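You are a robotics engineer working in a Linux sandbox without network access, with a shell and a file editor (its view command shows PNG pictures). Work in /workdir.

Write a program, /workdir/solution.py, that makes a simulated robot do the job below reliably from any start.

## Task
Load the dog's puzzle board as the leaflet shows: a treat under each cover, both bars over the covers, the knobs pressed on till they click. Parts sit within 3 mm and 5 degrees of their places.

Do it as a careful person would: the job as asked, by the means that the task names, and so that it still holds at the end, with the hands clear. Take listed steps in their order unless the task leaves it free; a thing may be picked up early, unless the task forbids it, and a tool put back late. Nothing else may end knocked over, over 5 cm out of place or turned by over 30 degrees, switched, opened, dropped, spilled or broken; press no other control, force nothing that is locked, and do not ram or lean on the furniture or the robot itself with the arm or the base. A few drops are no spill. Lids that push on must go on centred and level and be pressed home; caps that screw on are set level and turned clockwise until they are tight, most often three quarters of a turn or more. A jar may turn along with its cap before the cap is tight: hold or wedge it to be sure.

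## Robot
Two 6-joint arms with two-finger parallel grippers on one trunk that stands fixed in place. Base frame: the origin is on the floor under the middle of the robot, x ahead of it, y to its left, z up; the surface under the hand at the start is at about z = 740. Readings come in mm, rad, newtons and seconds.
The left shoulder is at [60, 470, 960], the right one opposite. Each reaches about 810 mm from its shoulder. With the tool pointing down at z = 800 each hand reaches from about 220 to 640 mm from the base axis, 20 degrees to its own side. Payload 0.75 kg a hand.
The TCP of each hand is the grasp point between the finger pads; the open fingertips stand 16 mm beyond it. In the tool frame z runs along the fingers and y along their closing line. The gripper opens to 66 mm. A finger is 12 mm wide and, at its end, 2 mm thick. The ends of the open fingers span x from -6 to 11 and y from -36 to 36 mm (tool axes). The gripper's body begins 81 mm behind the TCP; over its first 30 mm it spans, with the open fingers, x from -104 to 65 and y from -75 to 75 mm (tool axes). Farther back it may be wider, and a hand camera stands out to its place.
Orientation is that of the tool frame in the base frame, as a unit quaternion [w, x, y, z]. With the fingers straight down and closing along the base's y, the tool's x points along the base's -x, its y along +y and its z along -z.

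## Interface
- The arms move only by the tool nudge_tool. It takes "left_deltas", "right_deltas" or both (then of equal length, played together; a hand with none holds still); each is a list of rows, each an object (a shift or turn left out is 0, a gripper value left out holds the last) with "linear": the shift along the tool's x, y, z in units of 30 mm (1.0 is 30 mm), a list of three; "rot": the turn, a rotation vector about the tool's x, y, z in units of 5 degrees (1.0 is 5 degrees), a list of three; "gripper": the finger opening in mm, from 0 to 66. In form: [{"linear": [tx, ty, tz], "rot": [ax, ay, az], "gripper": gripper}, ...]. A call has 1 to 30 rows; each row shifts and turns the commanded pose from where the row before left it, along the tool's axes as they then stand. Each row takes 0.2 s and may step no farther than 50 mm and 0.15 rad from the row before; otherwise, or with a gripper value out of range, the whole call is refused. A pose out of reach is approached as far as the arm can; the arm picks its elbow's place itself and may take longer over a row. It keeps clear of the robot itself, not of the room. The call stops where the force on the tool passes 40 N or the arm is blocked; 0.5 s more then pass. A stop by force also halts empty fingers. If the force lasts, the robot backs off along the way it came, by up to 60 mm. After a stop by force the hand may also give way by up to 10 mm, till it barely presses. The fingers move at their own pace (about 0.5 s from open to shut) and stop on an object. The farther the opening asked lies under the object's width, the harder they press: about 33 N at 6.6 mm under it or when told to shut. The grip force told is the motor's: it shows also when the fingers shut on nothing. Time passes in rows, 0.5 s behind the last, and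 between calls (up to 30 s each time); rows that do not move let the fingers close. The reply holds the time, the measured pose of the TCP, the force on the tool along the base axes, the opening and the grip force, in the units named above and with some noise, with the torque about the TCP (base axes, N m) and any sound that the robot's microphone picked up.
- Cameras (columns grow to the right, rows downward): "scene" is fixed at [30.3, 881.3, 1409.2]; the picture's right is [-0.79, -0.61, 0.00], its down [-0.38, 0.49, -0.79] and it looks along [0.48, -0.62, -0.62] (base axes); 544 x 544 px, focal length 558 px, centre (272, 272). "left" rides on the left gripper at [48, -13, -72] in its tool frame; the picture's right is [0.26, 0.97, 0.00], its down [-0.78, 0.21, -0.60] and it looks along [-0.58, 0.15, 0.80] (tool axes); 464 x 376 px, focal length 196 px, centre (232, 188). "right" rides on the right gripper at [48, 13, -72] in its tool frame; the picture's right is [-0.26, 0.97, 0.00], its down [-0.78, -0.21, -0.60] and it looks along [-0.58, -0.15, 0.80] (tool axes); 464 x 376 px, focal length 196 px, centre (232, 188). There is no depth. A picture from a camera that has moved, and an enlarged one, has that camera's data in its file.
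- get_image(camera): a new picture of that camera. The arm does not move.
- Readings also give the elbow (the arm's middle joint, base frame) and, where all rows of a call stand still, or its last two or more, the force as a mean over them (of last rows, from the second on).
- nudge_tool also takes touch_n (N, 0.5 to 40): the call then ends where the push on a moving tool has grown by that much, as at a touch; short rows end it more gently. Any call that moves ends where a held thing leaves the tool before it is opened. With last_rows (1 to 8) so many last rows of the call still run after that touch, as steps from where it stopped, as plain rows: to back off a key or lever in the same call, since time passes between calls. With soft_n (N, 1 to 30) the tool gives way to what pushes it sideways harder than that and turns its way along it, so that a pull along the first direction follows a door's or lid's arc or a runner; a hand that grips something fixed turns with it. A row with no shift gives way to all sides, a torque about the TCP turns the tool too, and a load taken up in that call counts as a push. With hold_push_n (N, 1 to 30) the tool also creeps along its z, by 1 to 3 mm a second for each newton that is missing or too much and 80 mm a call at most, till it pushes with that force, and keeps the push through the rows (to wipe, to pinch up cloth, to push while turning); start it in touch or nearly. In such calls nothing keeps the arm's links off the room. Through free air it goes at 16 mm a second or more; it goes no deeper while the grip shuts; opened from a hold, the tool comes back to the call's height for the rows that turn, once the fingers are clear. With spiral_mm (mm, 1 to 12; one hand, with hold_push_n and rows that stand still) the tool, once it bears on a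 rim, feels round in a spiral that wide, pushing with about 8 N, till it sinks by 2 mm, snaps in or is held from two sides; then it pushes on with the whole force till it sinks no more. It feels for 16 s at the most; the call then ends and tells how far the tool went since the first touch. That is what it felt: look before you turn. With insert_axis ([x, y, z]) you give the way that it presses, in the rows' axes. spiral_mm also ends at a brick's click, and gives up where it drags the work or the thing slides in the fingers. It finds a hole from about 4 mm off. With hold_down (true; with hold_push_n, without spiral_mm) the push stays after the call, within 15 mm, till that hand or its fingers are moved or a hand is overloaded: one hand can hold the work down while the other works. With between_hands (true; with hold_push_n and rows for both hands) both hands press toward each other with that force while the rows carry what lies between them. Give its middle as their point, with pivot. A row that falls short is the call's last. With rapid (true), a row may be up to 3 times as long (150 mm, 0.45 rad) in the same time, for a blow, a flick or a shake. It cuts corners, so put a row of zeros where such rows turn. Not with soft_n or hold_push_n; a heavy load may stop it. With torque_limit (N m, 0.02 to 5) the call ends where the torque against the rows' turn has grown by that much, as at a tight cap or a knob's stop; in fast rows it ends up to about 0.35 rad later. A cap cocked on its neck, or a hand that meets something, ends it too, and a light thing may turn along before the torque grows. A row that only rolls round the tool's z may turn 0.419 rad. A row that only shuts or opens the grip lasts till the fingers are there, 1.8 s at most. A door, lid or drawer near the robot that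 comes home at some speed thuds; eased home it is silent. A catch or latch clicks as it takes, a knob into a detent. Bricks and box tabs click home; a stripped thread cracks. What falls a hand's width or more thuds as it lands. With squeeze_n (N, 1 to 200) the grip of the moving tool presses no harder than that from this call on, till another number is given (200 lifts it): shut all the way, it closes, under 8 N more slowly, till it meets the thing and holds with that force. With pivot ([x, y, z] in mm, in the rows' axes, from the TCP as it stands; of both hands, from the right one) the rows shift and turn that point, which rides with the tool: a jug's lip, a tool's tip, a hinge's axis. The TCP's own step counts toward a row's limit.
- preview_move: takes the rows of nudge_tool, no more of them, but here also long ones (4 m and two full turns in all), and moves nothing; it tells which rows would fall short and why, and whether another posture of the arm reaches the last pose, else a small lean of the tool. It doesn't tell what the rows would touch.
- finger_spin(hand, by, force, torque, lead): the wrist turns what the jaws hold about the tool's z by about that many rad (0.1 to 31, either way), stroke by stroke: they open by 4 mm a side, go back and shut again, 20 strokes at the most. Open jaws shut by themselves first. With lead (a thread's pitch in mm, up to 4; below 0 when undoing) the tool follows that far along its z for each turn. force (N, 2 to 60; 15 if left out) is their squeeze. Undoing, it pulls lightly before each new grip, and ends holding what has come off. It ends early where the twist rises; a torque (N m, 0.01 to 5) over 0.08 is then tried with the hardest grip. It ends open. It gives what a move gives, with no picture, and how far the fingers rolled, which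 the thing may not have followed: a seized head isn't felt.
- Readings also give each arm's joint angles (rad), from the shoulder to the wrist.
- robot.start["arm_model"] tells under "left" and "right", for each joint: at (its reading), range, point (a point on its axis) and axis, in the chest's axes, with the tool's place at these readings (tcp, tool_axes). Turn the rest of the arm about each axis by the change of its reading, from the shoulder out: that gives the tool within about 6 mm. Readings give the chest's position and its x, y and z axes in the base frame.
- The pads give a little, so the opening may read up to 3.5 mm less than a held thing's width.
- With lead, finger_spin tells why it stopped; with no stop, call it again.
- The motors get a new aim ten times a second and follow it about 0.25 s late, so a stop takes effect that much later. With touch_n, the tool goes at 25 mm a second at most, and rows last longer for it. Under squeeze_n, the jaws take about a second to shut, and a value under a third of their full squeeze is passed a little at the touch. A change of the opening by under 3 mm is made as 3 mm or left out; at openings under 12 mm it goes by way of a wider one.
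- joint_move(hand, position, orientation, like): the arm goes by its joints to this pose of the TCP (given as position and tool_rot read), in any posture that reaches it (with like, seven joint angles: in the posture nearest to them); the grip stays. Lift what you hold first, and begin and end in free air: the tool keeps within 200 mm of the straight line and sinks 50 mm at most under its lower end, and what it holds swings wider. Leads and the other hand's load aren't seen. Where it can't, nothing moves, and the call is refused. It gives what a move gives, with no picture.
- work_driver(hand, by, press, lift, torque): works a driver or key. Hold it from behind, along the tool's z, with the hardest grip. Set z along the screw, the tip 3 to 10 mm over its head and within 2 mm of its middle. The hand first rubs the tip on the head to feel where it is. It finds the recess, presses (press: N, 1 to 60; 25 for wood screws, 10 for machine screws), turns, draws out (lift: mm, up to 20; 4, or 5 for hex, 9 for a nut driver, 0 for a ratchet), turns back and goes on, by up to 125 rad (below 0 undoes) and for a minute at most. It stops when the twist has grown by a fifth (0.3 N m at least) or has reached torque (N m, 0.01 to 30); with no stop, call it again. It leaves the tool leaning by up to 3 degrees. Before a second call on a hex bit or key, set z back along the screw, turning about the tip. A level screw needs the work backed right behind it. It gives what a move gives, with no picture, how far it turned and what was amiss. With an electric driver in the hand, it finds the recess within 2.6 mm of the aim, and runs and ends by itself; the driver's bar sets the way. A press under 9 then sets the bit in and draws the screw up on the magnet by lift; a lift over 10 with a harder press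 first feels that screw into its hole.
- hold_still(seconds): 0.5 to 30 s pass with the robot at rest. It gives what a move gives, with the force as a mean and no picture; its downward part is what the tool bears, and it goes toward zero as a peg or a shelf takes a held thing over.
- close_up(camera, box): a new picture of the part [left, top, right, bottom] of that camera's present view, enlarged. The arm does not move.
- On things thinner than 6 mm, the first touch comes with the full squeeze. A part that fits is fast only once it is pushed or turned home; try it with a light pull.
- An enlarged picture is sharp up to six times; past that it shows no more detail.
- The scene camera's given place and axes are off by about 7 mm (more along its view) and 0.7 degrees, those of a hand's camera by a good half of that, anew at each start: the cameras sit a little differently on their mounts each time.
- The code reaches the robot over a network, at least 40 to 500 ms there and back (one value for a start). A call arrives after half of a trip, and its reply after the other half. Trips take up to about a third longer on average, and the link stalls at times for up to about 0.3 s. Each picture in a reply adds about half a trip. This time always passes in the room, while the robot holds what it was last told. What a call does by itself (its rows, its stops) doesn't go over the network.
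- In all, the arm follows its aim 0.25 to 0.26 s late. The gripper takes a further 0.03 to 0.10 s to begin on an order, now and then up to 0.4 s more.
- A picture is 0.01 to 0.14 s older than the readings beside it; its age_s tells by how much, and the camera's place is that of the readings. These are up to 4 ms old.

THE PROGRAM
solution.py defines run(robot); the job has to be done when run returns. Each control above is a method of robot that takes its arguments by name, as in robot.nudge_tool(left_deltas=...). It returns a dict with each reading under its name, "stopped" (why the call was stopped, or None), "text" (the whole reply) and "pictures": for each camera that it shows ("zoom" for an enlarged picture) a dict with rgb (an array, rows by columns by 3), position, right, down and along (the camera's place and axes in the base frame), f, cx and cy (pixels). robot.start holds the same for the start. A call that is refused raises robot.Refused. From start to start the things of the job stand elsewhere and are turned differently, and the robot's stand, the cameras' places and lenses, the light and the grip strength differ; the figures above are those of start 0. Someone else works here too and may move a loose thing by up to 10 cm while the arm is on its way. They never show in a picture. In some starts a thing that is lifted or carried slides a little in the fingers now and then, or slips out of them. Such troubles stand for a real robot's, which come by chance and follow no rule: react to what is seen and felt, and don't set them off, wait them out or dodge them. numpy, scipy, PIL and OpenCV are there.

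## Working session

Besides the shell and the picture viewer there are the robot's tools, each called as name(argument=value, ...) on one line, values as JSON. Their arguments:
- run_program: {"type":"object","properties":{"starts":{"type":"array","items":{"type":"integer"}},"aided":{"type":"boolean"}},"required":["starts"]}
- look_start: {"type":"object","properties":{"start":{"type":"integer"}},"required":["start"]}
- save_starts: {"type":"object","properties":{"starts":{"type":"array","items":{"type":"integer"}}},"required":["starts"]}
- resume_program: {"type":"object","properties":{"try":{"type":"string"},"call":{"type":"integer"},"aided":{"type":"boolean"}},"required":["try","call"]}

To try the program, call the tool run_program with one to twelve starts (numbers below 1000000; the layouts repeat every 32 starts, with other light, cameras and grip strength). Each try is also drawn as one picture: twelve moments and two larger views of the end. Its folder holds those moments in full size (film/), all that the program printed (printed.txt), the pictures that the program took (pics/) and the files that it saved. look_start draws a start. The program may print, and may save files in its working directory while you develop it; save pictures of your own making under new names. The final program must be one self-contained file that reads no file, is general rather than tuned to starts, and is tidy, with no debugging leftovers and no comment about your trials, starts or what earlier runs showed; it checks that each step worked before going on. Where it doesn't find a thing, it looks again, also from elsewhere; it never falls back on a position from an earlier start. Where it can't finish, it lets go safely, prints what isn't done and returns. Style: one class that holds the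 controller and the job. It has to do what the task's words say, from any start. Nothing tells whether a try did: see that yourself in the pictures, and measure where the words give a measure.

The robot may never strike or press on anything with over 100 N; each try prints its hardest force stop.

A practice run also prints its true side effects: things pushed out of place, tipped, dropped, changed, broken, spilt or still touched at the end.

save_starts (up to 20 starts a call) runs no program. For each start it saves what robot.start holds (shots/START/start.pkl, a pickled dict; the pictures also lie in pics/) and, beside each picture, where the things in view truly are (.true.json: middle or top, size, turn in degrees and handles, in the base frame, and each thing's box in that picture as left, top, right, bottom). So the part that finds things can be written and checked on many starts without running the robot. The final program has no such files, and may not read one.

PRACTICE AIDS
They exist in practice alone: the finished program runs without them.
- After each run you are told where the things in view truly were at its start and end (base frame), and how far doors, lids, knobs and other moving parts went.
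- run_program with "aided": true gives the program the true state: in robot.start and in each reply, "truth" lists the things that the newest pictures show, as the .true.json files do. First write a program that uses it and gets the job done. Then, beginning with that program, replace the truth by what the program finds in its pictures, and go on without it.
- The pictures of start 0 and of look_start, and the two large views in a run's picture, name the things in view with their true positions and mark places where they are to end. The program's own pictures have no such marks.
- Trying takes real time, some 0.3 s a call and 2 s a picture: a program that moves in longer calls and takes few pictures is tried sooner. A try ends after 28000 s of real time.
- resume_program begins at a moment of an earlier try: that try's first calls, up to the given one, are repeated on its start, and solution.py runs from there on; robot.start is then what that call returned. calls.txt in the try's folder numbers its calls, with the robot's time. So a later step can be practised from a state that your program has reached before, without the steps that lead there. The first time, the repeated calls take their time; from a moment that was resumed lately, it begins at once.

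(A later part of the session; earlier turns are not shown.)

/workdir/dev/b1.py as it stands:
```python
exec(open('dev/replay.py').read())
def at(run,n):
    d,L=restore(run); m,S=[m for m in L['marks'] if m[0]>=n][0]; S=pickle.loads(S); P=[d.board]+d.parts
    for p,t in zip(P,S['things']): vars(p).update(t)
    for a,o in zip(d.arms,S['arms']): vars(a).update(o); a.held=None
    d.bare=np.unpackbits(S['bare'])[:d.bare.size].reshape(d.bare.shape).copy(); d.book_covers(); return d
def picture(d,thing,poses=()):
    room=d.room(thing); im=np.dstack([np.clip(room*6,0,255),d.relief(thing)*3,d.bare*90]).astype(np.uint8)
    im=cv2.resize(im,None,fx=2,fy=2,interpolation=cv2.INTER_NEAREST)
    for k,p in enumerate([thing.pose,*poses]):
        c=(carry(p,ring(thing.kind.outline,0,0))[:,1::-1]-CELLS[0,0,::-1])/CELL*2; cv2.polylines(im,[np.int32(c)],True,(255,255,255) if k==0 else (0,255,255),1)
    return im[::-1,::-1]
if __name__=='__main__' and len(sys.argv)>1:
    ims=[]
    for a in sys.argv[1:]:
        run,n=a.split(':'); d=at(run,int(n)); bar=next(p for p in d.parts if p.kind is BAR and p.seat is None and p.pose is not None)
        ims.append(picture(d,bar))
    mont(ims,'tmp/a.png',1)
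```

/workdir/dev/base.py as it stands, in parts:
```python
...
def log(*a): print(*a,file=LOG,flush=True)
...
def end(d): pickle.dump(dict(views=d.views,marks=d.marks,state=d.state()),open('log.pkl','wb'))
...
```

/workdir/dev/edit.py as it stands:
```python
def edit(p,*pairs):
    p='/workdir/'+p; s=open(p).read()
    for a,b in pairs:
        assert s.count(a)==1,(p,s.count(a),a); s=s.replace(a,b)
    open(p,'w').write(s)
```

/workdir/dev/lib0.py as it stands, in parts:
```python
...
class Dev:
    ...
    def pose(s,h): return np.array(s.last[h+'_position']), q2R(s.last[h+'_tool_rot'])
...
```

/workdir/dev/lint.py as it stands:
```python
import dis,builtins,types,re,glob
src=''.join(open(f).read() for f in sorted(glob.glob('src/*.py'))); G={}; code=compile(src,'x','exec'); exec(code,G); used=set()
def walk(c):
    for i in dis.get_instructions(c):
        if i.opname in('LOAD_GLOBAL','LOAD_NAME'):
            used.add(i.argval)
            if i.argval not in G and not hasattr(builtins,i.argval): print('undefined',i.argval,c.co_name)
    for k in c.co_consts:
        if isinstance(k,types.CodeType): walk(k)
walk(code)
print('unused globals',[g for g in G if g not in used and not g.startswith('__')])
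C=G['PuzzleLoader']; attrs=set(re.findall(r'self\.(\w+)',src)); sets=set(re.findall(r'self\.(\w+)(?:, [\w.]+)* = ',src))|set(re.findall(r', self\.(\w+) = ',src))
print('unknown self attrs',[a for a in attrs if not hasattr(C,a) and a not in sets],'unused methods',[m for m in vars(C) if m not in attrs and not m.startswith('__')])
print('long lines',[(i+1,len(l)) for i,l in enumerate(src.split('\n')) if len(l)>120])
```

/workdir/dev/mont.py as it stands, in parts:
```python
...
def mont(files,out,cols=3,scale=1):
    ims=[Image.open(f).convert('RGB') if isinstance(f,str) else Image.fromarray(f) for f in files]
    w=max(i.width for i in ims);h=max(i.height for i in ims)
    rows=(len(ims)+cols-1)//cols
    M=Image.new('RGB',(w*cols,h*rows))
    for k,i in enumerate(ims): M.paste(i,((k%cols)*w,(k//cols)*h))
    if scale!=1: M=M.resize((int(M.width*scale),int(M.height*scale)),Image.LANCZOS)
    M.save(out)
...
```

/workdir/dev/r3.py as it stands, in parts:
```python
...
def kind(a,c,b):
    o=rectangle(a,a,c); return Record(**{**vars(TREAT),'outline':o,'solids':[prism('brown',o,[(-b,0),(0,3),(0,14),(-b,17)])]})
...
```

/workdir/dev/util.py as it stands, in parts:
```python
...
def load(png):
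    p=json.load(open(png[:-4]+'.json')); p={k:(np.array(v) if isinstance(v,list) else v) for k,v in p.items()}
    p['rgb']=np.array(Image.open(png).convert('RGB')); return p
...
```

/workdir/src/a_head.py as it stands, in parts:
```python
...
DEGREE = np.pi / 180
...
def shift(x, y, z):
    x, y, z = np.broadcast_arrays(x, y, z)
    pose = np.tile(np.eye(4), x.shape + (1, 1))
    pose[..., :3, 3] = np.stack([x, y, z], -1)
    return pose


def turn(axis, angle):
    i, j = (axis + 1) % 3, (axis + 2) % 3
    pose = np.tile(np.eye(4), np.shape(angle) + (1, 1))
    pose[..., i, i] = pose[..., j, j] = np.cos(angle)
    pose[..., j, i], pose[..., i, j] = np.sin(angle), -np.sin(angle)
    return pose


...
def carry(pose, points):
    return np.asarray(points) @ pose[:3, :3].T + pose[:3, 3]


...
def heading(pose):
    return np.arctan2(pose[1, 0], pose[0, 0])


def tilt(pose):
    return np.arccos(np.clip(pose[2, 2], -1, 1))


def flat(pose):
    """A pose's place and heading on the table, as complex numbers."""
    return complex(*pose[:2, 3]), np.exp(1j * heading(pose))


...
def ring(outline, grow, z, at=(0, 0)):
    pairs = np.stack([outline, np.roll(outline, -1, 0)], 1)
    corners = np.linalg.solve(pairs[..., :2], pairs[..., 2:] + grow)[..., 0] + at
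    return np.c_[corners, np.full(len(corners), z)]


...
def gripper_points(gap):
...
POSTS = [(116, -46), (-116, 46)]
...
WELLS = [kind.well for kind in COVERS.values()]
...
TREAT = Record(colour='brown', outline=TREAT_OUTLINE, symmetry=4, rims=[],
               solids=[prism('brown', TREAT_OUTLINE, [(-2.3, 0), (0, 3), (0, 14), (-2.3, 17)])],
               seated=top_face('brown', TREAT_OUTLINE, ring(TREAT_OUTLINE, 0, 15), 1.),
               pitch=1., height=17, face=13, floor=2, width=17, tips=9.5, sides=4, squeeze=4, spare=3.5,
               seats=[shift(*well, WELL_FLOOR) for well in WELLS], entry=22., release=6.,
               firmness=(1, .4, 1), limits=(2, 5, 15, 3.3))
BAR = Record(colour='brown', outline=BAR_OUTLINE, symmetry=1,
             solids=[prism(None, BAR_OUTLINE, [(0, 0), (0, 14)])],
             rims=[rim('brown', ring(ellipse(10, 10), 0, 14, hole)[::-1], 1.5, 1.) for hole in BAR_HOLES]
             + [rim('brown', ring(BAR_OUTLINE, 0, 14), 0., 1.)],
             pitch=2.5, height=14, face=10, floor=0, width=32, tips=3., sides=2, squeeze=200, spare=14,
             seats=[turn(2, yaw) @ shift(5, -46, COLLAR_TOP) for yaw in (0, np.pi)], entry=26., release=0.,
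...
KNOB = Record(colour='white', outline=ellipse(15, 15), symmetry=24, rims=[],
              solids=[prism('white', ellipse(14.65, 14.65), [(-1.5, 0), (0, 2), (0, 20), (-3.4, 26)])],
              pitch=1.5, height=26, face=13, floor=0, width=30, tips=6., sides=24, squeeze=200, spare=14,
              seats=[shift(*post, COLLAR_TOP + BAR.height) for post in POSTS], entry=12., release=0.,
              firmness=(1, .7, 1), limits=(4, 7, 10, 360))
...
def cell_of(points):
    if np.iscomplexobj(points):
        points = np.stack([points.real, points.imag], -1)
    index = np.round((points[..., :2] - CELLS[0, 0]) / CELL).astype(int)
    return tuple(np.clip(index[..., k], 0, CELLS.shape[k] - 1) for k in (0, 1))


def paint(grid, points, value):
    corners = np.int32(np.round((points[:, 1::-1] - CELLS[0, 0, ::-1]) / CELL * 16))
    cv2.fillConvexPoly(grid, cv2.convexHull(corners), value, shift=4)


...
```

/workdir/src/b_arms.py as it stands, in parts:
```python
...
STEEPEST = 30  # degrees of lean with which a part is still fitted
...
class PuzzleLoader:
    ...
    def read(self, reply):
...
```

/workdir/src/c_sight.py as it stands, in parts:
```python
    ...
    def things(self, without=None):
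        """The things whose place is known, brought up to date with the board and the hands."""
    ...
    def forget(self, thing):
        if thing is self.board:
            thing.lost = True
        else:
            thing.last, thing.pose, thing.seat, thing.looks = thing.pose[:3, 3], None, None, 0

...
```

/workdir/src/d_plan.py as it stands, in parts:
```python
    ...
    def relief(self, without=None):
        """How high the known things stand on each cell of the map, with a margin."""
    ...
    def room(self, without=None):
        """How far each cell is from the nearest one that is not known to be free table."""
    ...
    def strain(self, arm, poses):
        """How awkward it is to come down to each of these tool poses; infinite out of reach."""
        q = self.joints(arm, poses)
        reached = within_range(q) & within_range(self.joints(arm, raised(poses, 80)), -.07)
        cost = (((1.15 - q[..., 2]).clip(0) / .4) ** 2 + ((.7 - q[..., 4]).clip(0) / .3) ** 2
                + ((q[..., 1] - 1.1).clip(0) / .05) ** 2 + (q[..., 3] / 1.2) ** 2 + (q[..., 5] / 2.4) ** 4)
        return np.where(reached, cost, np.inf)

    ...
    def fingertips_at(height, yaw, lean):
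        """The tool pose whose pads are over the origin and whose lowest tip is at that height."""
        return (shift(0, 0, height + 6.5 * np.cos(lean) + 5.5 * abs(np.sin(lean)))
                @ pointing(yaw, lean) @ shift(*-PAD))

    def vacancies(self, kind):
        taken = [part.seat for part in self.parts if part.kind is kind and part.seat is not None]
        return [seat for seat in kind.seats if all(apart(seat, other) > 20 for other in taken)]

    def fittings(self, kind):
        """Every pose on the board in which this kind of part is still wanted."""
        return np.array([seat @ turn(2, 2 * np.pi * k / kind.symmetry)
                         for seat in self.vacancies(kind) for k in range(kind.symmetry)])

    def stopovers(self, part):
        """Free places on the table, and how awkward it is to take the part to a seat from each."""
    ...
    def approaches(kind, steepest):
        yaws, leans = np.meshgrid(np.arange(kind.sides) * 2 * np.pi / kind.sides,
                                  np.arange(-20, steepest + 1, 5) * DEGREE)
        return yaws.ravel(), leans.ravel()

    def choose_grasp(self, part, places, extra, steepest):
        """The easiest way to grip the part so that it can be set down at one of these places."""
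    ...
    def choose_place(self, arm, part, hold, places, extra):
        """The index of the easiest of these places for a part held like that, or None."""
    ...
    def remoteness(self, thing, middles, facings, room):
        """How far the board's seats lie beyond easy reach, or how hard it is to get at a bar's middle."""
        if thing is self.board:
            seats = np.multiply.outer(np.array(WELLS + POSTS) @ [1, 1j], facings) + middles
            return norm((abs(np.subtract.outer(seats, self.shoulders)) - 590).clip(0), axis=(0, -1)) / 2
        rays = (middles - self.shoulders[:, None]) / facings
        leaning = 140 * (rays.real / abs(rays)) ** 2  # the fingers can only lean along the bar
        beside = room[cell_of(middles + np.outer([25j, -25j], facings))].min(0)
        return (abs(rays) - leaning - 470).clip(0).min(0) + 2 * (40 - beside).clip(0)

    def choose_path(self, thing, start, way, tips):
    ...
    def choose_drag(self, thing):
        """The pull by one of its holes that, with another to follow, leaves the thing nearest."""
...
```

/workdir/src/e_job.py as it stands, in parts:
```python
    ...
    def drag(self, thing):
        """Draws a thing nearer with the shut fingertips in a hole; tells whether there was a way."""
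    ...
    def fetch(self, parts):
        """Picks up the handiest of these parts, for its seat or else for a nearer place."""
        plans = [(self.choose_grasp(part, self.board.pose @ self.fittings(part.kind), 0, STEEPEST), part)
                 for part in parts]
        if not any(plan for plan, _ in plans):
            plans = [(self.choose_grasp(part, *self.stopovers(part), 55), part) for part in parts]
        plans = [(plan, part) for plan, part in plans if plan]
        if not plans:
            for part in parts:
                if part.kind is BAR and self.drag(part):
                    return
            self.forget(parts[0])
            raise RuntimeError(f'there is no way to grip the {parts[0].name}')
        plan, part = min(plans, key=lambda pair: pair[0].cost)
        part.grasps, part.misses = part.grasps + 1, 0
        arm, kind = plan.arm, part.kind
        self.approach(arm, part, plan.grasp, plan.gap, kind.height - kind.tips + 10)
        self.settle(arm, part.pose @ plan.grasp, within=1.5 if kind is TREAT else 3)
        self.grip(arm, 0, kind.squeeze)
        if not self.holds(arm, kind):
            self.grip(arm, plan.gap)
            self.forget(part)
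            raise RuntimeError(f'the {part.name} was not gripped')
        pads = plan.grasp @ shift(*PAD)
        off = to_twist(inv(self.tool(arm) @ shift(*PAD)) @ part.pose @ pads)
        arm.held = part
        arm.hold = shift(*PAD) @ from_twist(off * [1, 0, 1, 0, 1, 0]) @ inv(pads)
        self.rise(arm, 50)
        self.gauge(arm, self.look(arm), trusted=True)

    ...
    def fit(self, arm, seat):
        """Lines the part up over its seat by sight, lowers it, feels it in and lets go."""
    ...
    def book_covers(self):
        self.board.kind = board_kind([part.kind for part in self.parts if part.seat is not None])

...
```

```bash
cd /workdir && python3 - <<'E'
exec(open('dev/edit.py').read())
edit('src/d_plan.py',('''        if thing is self.board:
            seats = np.multiply.outer(np.array(WELLS + POSTS) @ [1, 1j], facings) + middles
            return norm((abs(np.subtract.outer(seats, self.shoulders)) - 590).clip(0), axis=(0, -1)) / 2
        rays = (middles - self.shoulders[:, None]) / facings
        leaning = 140 * (rays.real / abs(rays)) ** 2  # the fingers can only lean along the bar
        beside = room[cell_of(middles + np.outer([25j, -25j], facings))].min(0)
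        return (abs(rays) - leaning - 470).clip(0).min(0) + 2 * (40 - beside).clip(0)
''','''        def beyond(reach, bar_middles):
            rays = (bar_middles - self.shoulders[:, None]) / facings
            leaning = 105 * abs(rays.real / rays)  # the fingers can only lean along a bar
            return (abs(rays) - leaning - reach).clip(0)

        if thing is self.board:
            seats = np.multiply.outer(np.array(WELLS + POSTS) @ [1, 1j], facings) + middles
            return (norm((abs(np.subtract.outer(seats, self.shoulders)) - 590).clip(0), axis=(0, -1)) / 2
                    + sum(beyond(560, middles + facings * flat(seat)[0]).sum(0) for seat in BAR.seats))
        beside = room[cell_of(middles + np.outer([25j, -25j], facings))].min(0)
        return beyond(470, middles).min(0) + 2 * (40 - beside).clip(0)
'''))
edit('src/e_job.py',('''        if not plans:
            for part in parts:
                if part.kind is BAR and self.drag(part):
                    return
            self.forget(parts[0])
            raise RuntimeError(f'there is no way to grip the {parts[0].name}')
        plan, part = min(plans, key=lambda pair: pair[0].cost)
        part.grasps, part.misses = part.grasps + 1, 0
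''','''        if plans:
            self.pick(*min(plans, key=lambda pair: pair[0].cost))
        elif not (parts[0].kind is BAR and (any(map(self.drag, parts)) or self.move_over())):
            self.forget(parts[0])
            raise RuntimeError(f'there is no way to grip the {parts[0].name}')

    def move_over(self):
        """Shifts a fitted bar to the other seat if just one arm reaches that; tells whether it did."""
        seats, grasps = self.fittings(BAR), self.fingertips_at(BAR.tips, *self.approaches(BAR, STEEPEST))
        places = self.board.pose @ seats
        if any(self.strain(arm, places[0] @ grasps).min() > 1 for arm in self.arms):
            for bar in (part for part in self.parts if part.kind is BAR and part.done):
                if plan := self.choose_grasp(bar, places, 0, STEEPEST):
                    bar.seat, bar.done = None, False
                    self.pick(plan, bar)
                    self.fit(plan.arm, seats[0])
                    return True
        return False

    def pick(self, plan, part):
        part.grasps, part.misses = part.grasps + 1, 0
'''))
E
python3 dev/lint.py
cat > dev/b7.py <<'E'
exec(open('dev/b1.py').read().split("if __name__")[0])
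for a in sys.argv[1:]:
    run,n=a.split(':'); d=at(run,int(n)); bar=[p for p in d.parts if p.kind is BAR and p.done][-1]
    p=d.choose_grasp(bar,d.board.pose@d.fittings(BAR),0,STEEPEST); print(a,p and (p.arm.hand,p.gap,p.cost,180-tilt(p.grasp)/DEGREE))
    H=d.relief(bar); g=d.fingertips_at(BAR.tips,0,0)
    for gap in (54,42):
        P=carry(bar.pose@g,gripper_points(gap)); low=P[:,2]-d.table-H[cell_of(P)]; print(low.min(),gripper_points(gap)[low.argmin()])
E
python3 dev/b7.py 028_start1:638 028_start2:719
```

```text
unused globals ['PuzzleLoader']
unknown self attrs [] unused methods ['work']
long lines []
028_start1:638 ('left', 54, np.float64(1.5275351993202413), np.float64(15.0))
4.851707164054119 [  0.  -29.   17.5]
4.855729434226987 [  0.  -23.   17.5]
028_start2:719 ('left', 54, np.float64(2.8853643937820723), np.float64(5.0))
4.2038324321649725 [  6.  -29.   17.5]
4.210977880765313 [  6.  -23.   17.5]
```

```bash
cd /workdir && cat > dev/b8.py <<'E'
exec(open('dev/b1.py').read().split("if __name__")[0])
from multiprocessing import Pool
import time
def sim(run):
    d=at(run,20); out=[run]
    for t in d.things():
        if t.kind is not TREAT: paint(d.bare,carry(t.pose,ring(t.kind.outline,14,0)),1)
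    rng=np.random.default_rng(1)
    f=lambda p:f'({p[0,3]:.0f},{p[1,3]:.0f},{heading(p)/DEGREE:.0f})'
    out.append(f(d.board.pose))
    for k in range(8):
        p=d.choose_drag(d.board)
        if not p: break
        d.board.pose=p.end@shift(*rng.normal(0,5,2),0)@turn(2,rng.normal(0,.04)); out.append(f(d.board.pose))
    G=d.fingertips_at(BAR.tips,*d.approaches(BAR,30))
    out.append([[round(float(d.strain(arm,d.board.pose@s@G).min()),1) for s in BAR.seats] for arm in d.arms])
    for part in d.parts:
        if part.kind is not BAR and part.kind is not KNOB and part.pose is not None:
            part.seat=d.vacancies(part.kind)[0]; part.done=True
    d.book_covers()
    bars=[p for p in d.parts if p.kind is BAR and p.pose is not None]; poses=[]
    out.append('\n     bars')
    for k in range(10):
        due=[b for b in bars if not b.done]
        if not due: break
        plans=[(d.choose_grasp(b,d.board.pose@d.fittings(BAR),0,STEEPEST),b) for b in due]
        if not any(p for p,_ in plans):
            plans=[(d.choose_grasp(b,*d.stopovers(b),55),b) for b in due]; plans=[x for x in plans if x[0]]
            if plans:
                p,b=min(plans,key=lambda x:x[0].cost); pl,c=d.stopovers(b); j=d.choose_place(p.arm,b,inv(p.grasp),pl,c)
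                out.append(f'stop{f(b.pose)} lean {180-tilt(p.grasp)/DEGREE:.0f} cost {p.cost:.1f}')
                if j is not None: b.pose=pl[j]
                continue
            for b in due:
                p=d.choose_drag(b)
                if p: out.append(f'drag{f(b.pose)}'); b.pose=p.end@shift(*rng.normal(0,4,2),0)@turn(2,rng.normal(0,.05)); poses.append(b.pose); break
            else: out.append('STUCK'+f(b.pose)); break
            continue
        p,b=min((x for x in plans if x[0]),key=lambda x:x[0].cost); S=d.fittings(BAR); j=d.choose_place(p.arm,b,inv(p.grasp),d.board.pose@S,0)
        out.append(f'fit{f(b.pose)} lean {180-tilt(p.grasp)/DEGREE:.0f} cost {p.cost:.1f}'); b.seat=S[j]; b.done=True
    return out,picture(d,bars[-1],poses)
if __name__=='__main__':
    with Pool(4) as P: R=P.map(sim,sys.argv[1:])
    for o,_ in R: print(*o)
    mont([r[1] for r in R if 'drag' in str(r[0])][:4] or [R[0][1]],'tmp/a.png',2)
E
sed -i 's/^if __name__==.__main__. and len/if __name__=="__main__" and len/' dev/b1.py; nproc; time python3 dev/b8.py 028_start0 028_start1 028_start2 028_start3 028_start4 028_start5 022_start6 027_start7 027_start8 022_start9 023_start10 023_start11 023_start12 023_start13 023_start14 023_start15 021_start2 022_start34
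```

```text
2
028_start0 (469,146,-33) (431,162,-38) (299,46,-87) (290,12,-89) [[0.0, 0.0], [0.0, 0.0]] 
     bars fit(532,-156,-177) lean 5 cost 0.2 fit(569,-78,10) lean 20 cost 2.5
028_start1 (460,47,-27) (418,93,-17) (336,18,1) [[0.2, 0.0], [0.0, 0.5]] 
     bars fit(541,-246,3) lean 0 cost 0.1 fit(472,-153,-8) lean 15 cost 3.3
028_start2 (530,-43,4) (466,-61,2) (450,-30,5) (423,-1,1) (358,-10,-3) [[0.5, 0.0], [0.0, 0.3]] 
     bars fit(615,-206,4) lean 15 cost 1.4 drag(769,-420,-92) STUCK(739,-291,-99)
028_start3 (534,56,-90) (506,103,-93) (489,88,-92) (477,121,-96) (355,57,-79) [[0.0, 0.0], [0.0, 0.6]] 
     bars fit(547,-203,-180) lean 10 cost 0.4 stop(496,-140,174) lean 0 cost 1.3 fit(377,-175,-170) lean 25 cost 5.6
028_start4 (398,-9,107) (284,15,91) [[0.0, 0.0], [0.0, 0.0]] 
     bars fit(392,-286,-177) lean 0 cost 0.0 stop(636,-86,-108) lean 50 cost 17.2 fit(385,-243,-9) lean 5 cost 0.3
028_start5 (450,-28,-75) (307,-2,-96) [[0.0, 0.0], [0.0, 0.0]] 
     bars fit(463,-288,-178) lean 0 cost 0.0 fit(564,-230,1) lean 5 cost 0.1
022_start6 (553,65,-99) (514,37,-99) (503,71,-104) (509,43,-102) (497,69,-103) (504,43,-104) (469,20,-105) (369,42,-93) [[0.0, 0.0], [0.0, 0.1]] 
     bars fit(339,-261,87) lean 5 cost 1.5 fit(560,-179,-5) lean 20 cost 2.3
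027_start7 (462,-26,0) (389,-15,8) (339,-1,3) [[0.4, 0.0], [0.0, 0.3]] 
     bars fit(491,-192,-179) lean 10 cost 1.2 fit(422,-308,-176) lean 5 cost 1.3
027_start8 (385,97,89) (316,93,84) (283,6,92) [[0.0, 0.0], [0.0, 0.0]] 
     bars fit(567,-151,180) lean 10 cost 0.9 fit(545,-96,1) lean 15 cost 1.5
022_start9 (514,-33,9) (454,7,11) (339,6,-1) [[0.2, 0.0], [0.0, 0.4]] 
     bars fit(484,-210,3) lean 0 cost 0.1 fit(544,-310,167) lean 10 cost 1.9
023_start10 (467,17,-162) (342,17,179) [[0.0, 0.2], [0.6, 0.0]] 
     bars fit(565,-181,6) lean 5 cost 0.5 fit(325,-316,-86) lean 15 cost 3.8
023_start11 (538,-3,170) (352,9,-169) [[0.0, 0.6], [0.2, 0.0]] 
     bars fit(570,-200,-4) lean 5 cost 0.4 fit(543,-272,179) lean 15 cost 1.5
023_start12 (501,71,-100) (321,55,-80) (294,8,-88) [[0.0, 0.0], [0.0, 0.0]] 
     bars fit(525,-204,175) lean 0 cost 0.0 fit(570,-134,-0) lean 15 cost 1.2
023_start13 (495,36,-164) (340,4,-180) [[0.0, 0.3], [0.4, 0.0]] 
     bars fit(555,-191,-8) lean 5 cost 0.3 fit(511,-256,179) lean 10 cost 1.7
023_start14 (488,42,11) (347,-2,-2) [[0.4, 0.0], [0.0, 0.3]] 
     bars fit(518,-402,3) lean 0 cost 0.1 stop(626,-151,6) lean 20 cost 5.7 fit(416,-297,-88) lean 10 cost 1.8
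023_start15 (461,1,-170) (347,3,175) [[0.0, 0.2], [0.6, 0.0]] 
     bars fit(376,-216,12) lean 0 cost 0.1 fit(574,-307,177) lean 15 cost 2.3
021_start2 (530,-42,4) (508,-25,1) (482,-55,2) (474,-74,8) (427,0,4) [[1.9, 0.1], [0.0, 0.6]] 
     bars fit(617,-206,4) lean 15 cost 1.2 drag(772,-421,-93) STUCK(742,-292,-100)
022_start34 (530,-43,3) (447,8,-9) (348,7,2) [[0.4, 0.0], [0.0, 0.3]] 
     bars fit(617,-207,4) lean 15 cost 1.3 drag(770,-421,-93) drag(730,-424,-106) drag(766,-435,-109) drag(724,-426,-125) drag(795,-446,-116) fit(715,-439,-139) lean 30 cost 4.9
real	0m7.590s
user	0m12.762s
sys	0m0.668s
```

View /workdir/tmp/a.png

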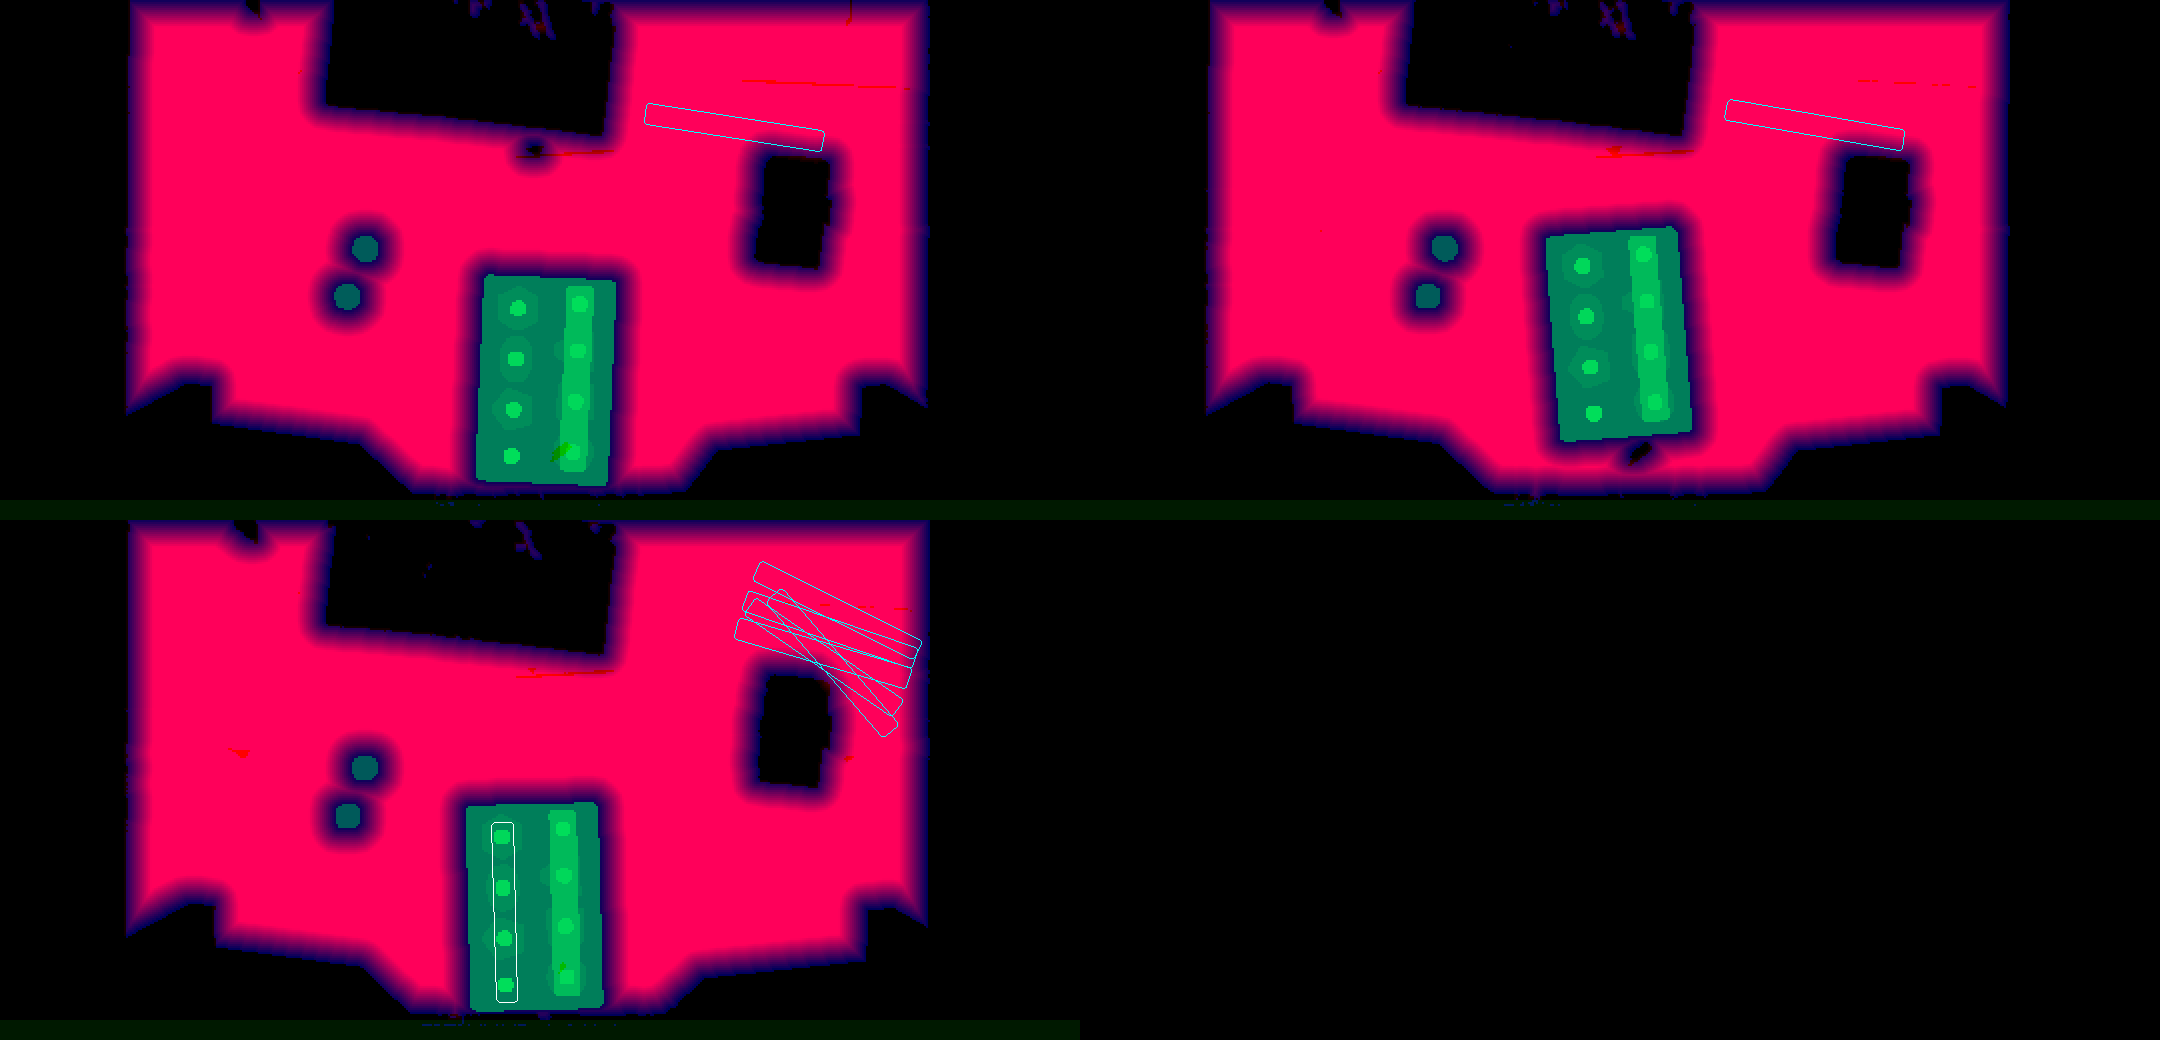

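```bash
cd /workdir && grep -hE "DRAG bar|APPROACH bar" runs/021_start2/log.txt runs/022_start34/log.txt runs/028_start2/log.txt runs/028_start1/log.txt | grep -v None | cut -c1-200; grep -lE "DRAG bar" runs/*/log.txt; python3 - <<'E'
import json,glob
for f in glob.glob('shots/2/pics/*scene*.true.json'):
    for t in json.load(open(f)) if isinstance(json.load(open(f)),list) else json.load(open(f)).get('things',[]): print({k:v for k,v in t.items() if k!='box'})
E
ls shots shots/2/pics
```

```text
[533] APPROACH bar right at [ 616.7 -205.6  740.5] 4 tilt 1 lean 15 gap 54 t 975.7
DRAG bar [ 772.1 -420.5  738.9] -93 234 (array([41.4, -7.0]), array([ 5.0, -8.7,  0.0]))
[577] APPROACH bar right at [ 772.1 -420.5  738.9] -93 tilt 3 lean 48 gap 0 t 1057.6
DRAG bar [ 771.7 -419.4  740.1] -93 234 (array([110.9,  -5.9]), array([-30.0,   0.0,   0.0]))
[621] APPROACH bar right at [ 771.7 -419.4  740.1] -93 tilt 2 lean 42 gap 0 t 1168.0
DRAG bar [ 772.3 -418.7  742.6] -93 234 (array([41.3, -5.8]), array([-58.0, -15.5,   0.0]))
[632] APPROACH bar right at [ 772.3 -418.7  742.6] -93 tilt 2 lean 42 gap 0 t 1188.8
DRAG bar [ 771.1 -418.9  742.1] -93 233 (array([41.3, -5.9]), array([-50.0,   0.0,   0.0]))
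[643] APPROACH bar right at [ 771.1 -418.9  742.1] -93 tilt 2 lean 42 gap 0 t 1203.7
DRAG bar [ 770.7 -419.0  742.4] -93 233 (array([110.9,  -5.1]), array([-80.0,   0.0,   0.0]))
[655] APPROACH bar right at [ 770.7 -419.0  742.4] -93 tilt 2 lean 37 gap 0 t 1219.1
DRAG bar [ 769.6 -419.1  742.9] -93 231 (array([110.7,  -5.0]), array([-80.0,   0.0,   0.0]))
[664] APPROACH bar right at [ 769.6 -419.1  742.9] -93 tilt 2 lean 37 gap 0 t 1231.7
DRAG bar [ 769.9 -419.7  742.4] -93 232 (array([110.7,  -5.0]), array([-80.0,   0.0,   0.0]))
[674] APPROACH bar right at [ 769.9 -419.7  742.4] -93 tilt 2 lean 37 gap 0 t 1244.9
DRAG bar [ 770.6 -419.8  742.6] -93 232 (array([41.2, -5.9]), array([-50.0,   0.0,   0.0]))
[685] APPROACH bar right at [ 770.6 -419.8  742.6] -93 tilt 2 lean 42 gap 0 t 1259.3
DRAG bar [ 770.1 -420.2  742.3] -93 232 (array([110.8,  -5.1]), array([-80.0,   0.0,   0.0]))
[698] APPROACH bar right at [ 770.1 -420.2  742.3] -93 tilt 2 lean 37 gap 0 t 1276.3
DRAG bar [ 769.3 -420.0  742.5] -94 231 (array([41.4, -5.8]), array([-50.0,   0.0,   0.0]))
[707] APPROACH bar right at [ 769.3 -420.0  742.5] -94 tilt 2 lean 42 gap 0 t 1289.1
DRAG bar [ 769.5 -419.6  742.3] -94 231 (array([41.4, -5.9]), array([-50.0,   0.0,   0.0]))
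[719] APPROACH bar right at [ 769.5 -419.6  742.3] -94 tilt 2 lean 42 gap 0 t 1305.2
DRAG bar [ 769.1 -419.8  742.3] -94 231 (array([41.4, -6.0]), array([-50.0,   0.0,   0.0]))
[729] APPROACH bar right at [ 769.1 -419.8  742.3] -94 tilt 2 lean 42 gap 0 t 1318.6
DRAG bar [ 768.2 -420.2  742.5] -94 230 (array([41.3, -6.0]), array([-50.0,   0.0,   0.0]))
[742] APPROACH bar right at [ 768.2 -420.2  742.5] -94 tilt 2 lean 42 gap 0 t 1335.5
DRAG bar [ 767.4 -420.5  742.4] -94 229 (array([41.3, -5.1]), array([-50.0,   0.0,   0.0]))
[753] APPROACH bar right at [ 767.4 -420.5  742.4] -94 tilt 2 lean 37 gap 0 t 1350.1
DRAG bar [ 766.3 -420.2  742.0] -94 228 (array([41.3, -5.1]), array([-50.0,   0.0,   0.0]))
[769] APPROACH bar right at [ 766.3 -420.2  742.0] -94 tilt 2 lean 37 gap 0 t 1370.0
DRAG bar [ 766.0 -420.0  741.9] -94 228 (array([41.3, -5.1]), array([-48.3, -12.9,   0.0]))
[782] APPROACH bar right at [ 766.0 -420.0  741.9] -94 tilt 2 lean 37 gap 0 t 1386.8
DRAG bar [ 764.7 -420.3  742.2] -94 226 (array([41.3, -5.1]), array([-48.3, -12.9,   0.0]))
[794] APPROACH bar right at [ 764.7 -420.3  742.2] -94 tilt 2 lean 37 gap 0 t 1402.3
DRAG bar [ 763.8 -420.2  742.1] -95 226 (array([41.3, -5.2]), array([-48.3, -12.9,   0.0]))
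[806] APPROACH bar right at [ 763.8 -420.2  742.1] -95 tilt 2 lean 37 gap 0 t 1418.5
DRAG bar [ 762.4 -420.4  742.0] -95 224 (array([41.4, -5.2]), array([-48.3, -12.9,   0.0]))
[818] APPROACH bar right at [ 762.4 -420.4  742.0] -95 tilt 2 lean 37 gap 0 t 1434.1
DRAG bar [ 761.8 -420.0  742.0] -95 224 (array([41.4, -5.2]), array([-48.3, -12.9,   0.0]))
[832] APPROACH bar right at [ 761.8 -420.0  742.0] -95 tilt 2 lean 37 gap 0 t 1452.0
[467] APPROACH bar right at [ 616.7 -206.8  742.0] 4 tilt 1 lean 15 gap 54 t 1024.6
DRAG bar [ 769.5 -420.6  741.5] -93 231 (array([110.9,  -5.0]), array([  4.6, -79.2]), array([ 720.5, -426.8]), -109)
[503] APPROACH bar right at [ 769.5 -420.6  741.5] -93 tilt 0 lean 40 gap 0 t 1094.1
DRAG bar [ 732.7 -433.6  741.6] -117 194 (array([111.1,  -0.2]), array([ 22.4, -24.4]), array([ 711.4, -445.6]), -121)
[520] APPROACH bar right at [ 732.7 -433.6  741.6] -117 tilt 0 lean 15 gap 0 t 1137.5
[537] APPROACH bar right at [ 715.1 -447.8  742.0] -125 tilt 0 lean 40 gap 54 t 1185.9
[562] APPROACH bar right at [ 433.9 -344.3  741.0] 94 tilt 1 lean 15 gap 54 t 1255.3
[654] APPROACH bar right at [ 614.9 -205.5  741.8] 4 tilt 1 lean 15 gap 54 t 1229.5
[674] APPROACH bar right at [ 490.4 -131.1  775.0] -17 tilt 15 lean 0 gap 54 t 1264.7
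DRAG bar [ 769.0 -419.6  741.0] -92 231 (array([41.1, -4.8]), array([  2.2, -50.7]), array([ 723.2, -420.0]), -98)
[702] APPROACH bar right at [ 769.0 -419.6  741.0] -92 tilt 1 lean 39 gap 0 t 1320.9
[550] APPROACH bar right at [ 541.0 -246.3  741.2] 3 tilt 1 lean 0 gap 54 t 1037.5
DRAG bar [ 472.3 -153.0  741.0] -8 40 (array([42.3,  0.8]), array([-49.4, -20.7]), array([ 424.3, -164.2]), -10)
[571] APPROACH bar right at [ 472.3 -153.0  741.0] -8 tilt 1 lean 4 gap 0 t 1075.2
[588] APPROACH bar right at [ 425.5 -169.0  742.4] -14 tilt 1 lean 0 gap 54 t 1115.5
DRAG bar [ 465.4 -112.8  741.7] -10 60 (array([-33.9,   2.2]), array([-93.0, -15.6]), array([ 375.6, -111.9]), -8)
[621] APPROACH bar right at [ 465.4 -112.8  741.7] -10 tilt 1 lean 1 gap 0 t 1169.4
runs/016_start5/log.txt
runs/021_start1/log.txt
runs/021_start2/log.txt
runs/021_start4/log.txt
runs/022_start34/log.txt
runs/028_start1/log.txt
runs/028_start2/log.txt
{'name': 'puzzle board', 'centre': [527.0, -41.0, 775.0], 'size': [300.0, 190.0, 70.0], 'yaw': 4.0, 'tilt': 0, 'foot_top_z': [740.0, 810.0]}
{'name': 'dog treat', 'centre': [557.0, -343.0, 752.0], 'size': [17.0, 17.0, 17.0], 'yaw': -89.0, 'tilt': 0, 'foot_top_z': [744.0, 761.0]}
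{'name': 'dog treat', 'centre': [552.0, -391.0, 752.0], 'size': [17.0, 17.0, 17.0], 'yaw': -108.0, 'tilt': 0, 'foot_top_z': [744.0, 761.0]}
{'name': 'dog treat', 'centre': [605.0, -348.0, 752.0], 'size': [17.0, 17.0, 17.0], 'yaw': -92.0, 'tilt': 0, 'foot_top_z': [744.0, 761.0]}
{'name': 'dog treat', 'centre': [599.0, -396.0, 752.0], 'size': [17.0, 17.0, 17.0], 'yaw': -81.0, 'tilt': 0, 'foot_top_z': [744.0, 761.0]}
{'name': 'dog treat', 'centre': [652.0, -353.0, 752.0], 'size': [17.0, 17.0, 17.0], 'yaw': -101.0, 'tilt': 0, 'foot_top_z': [744.0, 761.0]}
{'name': 'dog treat', 'centre': [647.0, -401.0, 752.0], 'size': [17.0, 17.0, 17.0], 'yaw': -86.0, 'tilt': 0, 'foot_top_z': [744.0, 761.0]}
{'name': 'round cover', 'centre': [555.0, 331.0, 759.0], 'size': [52.0, 52.0, 38.0], 'yaw': -99.0, 'tilt': 0, 'foot_top_z': [740.0, 778.0]}
{'name': 'square cover', 'centre': [531.0, 500.0, 759.0], 'size': [47.0, 47.0, 38.0], 'yaw': 94.0, 'tilt': 0, 'foot_top_z': [740.0, 778.0]}
{'name': 'triangle cover', 'centre': [773.0, 379.0, 759.0], 'size': [61.0, 53.0, 38.0], 'yaw': -8.0, 'tilt': 0, 'foot_top_z': [740.0, 778.0]}
{'name': 'hexagon cover', 'centre': [504.0, 152.0, 759.0], 'size': [59.0, 51.0, 38.0], 'yaw': -127.0, 'tilt': 0, 'foot_top_z': [740.0, 778.0]}
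{'name': 'oval cover', 'centre': [662.0, 400.0, 759.0], 'size': [62.0, 42.0, 38.0], 'yaw': -143.0, 'tilt': 0, 'foot_top_z': [740.0, 778.0]}
{'name': 'pentagon cover', 'centre': [419.0, 361.0, 759.0], 'size': [56.0, 53.0, 38.0], 'yaw': 9.0, 'tilt': 0, 'foot_top_z': [740.0, 778.0]}
{'name': 'lock bar', 'centre': [614.0, -204.0, 747.0], 'size': [270.0, 32.0, 14.0], 'yaw': 4.0, 'tilt': 0, 'foot_top_z': [740.0, 754.0]}
{'name': 'lock bar', 'centre': [768.0, -417.0, 747.0], 'size': [270.0, 32.0, 14.0], 'yaw': -93.0, 'tilt': 0, 'foot_top_z': [740.0, 754.0]}
{'name': 'lock knob', 'centre': [481.0, 289.0, 753.0], 'size': [30.0, 30.0, 26.0], 'yaw': -25.0, 'tilt': 0, 'foot_top_z': [740.0, 766.0]}
shots:
0
1
10
11
12
13
14
15
2
3
4
5
6
7
8
9

shots/2/pics:
000_left.json
000_left.png
000_left.true.json
000_right.json
000_right.png
000_right.true.json
000_scene.json
000_scene.png
000_scene.true.json
```

```bash
cd /workdir && cat > dev/b9.py <<'E'
import re,glob,numpy as np
D=[]
for f in sorted(glob.glob('runs/02[2-8]*/log.txt')):
    L=[[float(x) for x in re.findall(r'-?\d+\.?\d*',l)] for l in open(f) if l.startswith('DRAG board')]
    for a,b in zip(L,L[1:]):
        if len(a)>=12: D.append((complex(*a[:2]),a[3],complex(*a[5:7]),complex(*a[7:9]),complex(*a[9:11]),a[11],complex(*b[:2]),b[3]))
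for k in (70,85,100,115,130,150,175):
    E=[]
    for m,h,hole,way,e,eh,m2,h2 in D:
        F=np.exp(1j*np.radians(h)); F2=np.exp(1j*np.radians(h2)); step=(m2+F2*hole-m-F*hole)/20
        for _ in range(20): F*=np.exp(1j*((F*hole).conjugate()*step).imag/(k*k+abs(hole)**2))
        E.append(np.degrees(np.angle(F2/F)))
    print(k,len(E),np.std(E).round(1),np.median(np.abs(E)).round(1))
R=np.array([(abs(way)-18,abs(m2+np.exp(1j*np.radians(h2))*hole-m-np.exp(1j*np.radians(h))*hole),abs(e-m2),(h2-eh+180)%360-180) for m,h,hole,way,e,eh,m2,h2 in D]); print(R.round())
E
python3 dev/b9.py
```

```text
70 56 13.8 9.7
85 56 9.8 7.3
100 56 6.5 4.6
115 56 4.0 2.6
130 56 2.4 0.7
150 56 2.3 1.4
175 56 3.8 3.5
[[130. 126.   6.   2.]
 [111.  98.  15.   0.]
 [ 80.  58.  18.   2.]
 [120. 104.  16.   0.]
 [ 90.  84.   8.   1.]
 [131. 119.  10.   1.]
 [171. 157.  11.   2.]
 [ 40.  25.  14.  -1.]
 [131. 121.  13.   2.]
 [ 50.  34.  15.  -1.]
 [180.  78. 109.  23.]
 [131. 117.  12.   0.]
 [151. 136.  14.   0.]
 [199. 168.  33.   1.]
 [ 49.  49.   6.  -2.]
 [150. 144.   7.   1.]
 [ 50.  39.  11.   0.]
 [119. 117.  12.  -1.]
 [170. 154.  16.   0.]
 [158. 132.  28.   1.]
 [131. 118.  13.   0.]
 [119. 104.  19.  -2.]
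 [ 70.  58.  13.   2.]
 [ 30.  26.   7.  -1.]
 [ 30.  22.  10.   0.]
 [ 70.  69.  10.   0.]
 [170. 156.  13.   0.]
 [119. 106.  18.  -3.]
 [ 80.  55.  25.   1.]
 [ 30.  26.   4.   0.]
 [150. 144.  22.  -3.]
 [170. 158.  12.   0.]
 [119. 102.  22.  -2.]
 [ 70.  67.   7.  -2.]
 [ 29.  27.   7.   2.]
 [ 30.  17.  13.   0.]
 [ 30.  28.   5.  -1.]
 [ 90.  88.   3.   0.]
 [170. 157.  13.   0.]
 [119. 104.  19.  -2.]
 [ 90.  84.   6.   1.]
 [ 48.  46.   7.   1.]
 [ 80.  76.   6.  -2.]
 [ 70.  66.   5.  -1.]
 [191.  21. 118. -29.]
 [170.  88.  67. -10.]
 [100.  97.  10.   4.]
 [131. 119.  11.   0.]
 [ 90.  75.  22.   1.]
 [161. 130.  30.   1.]
 [ 39.  33.  10.  -2.]
 [150. 146.   6.   3.]
 [ 91.  80.  11.   1.]
 [ 60.  46.  14.   2.]
 [131. 120.  11.  -1.]
 [171. 158.  11.   2.]]
```

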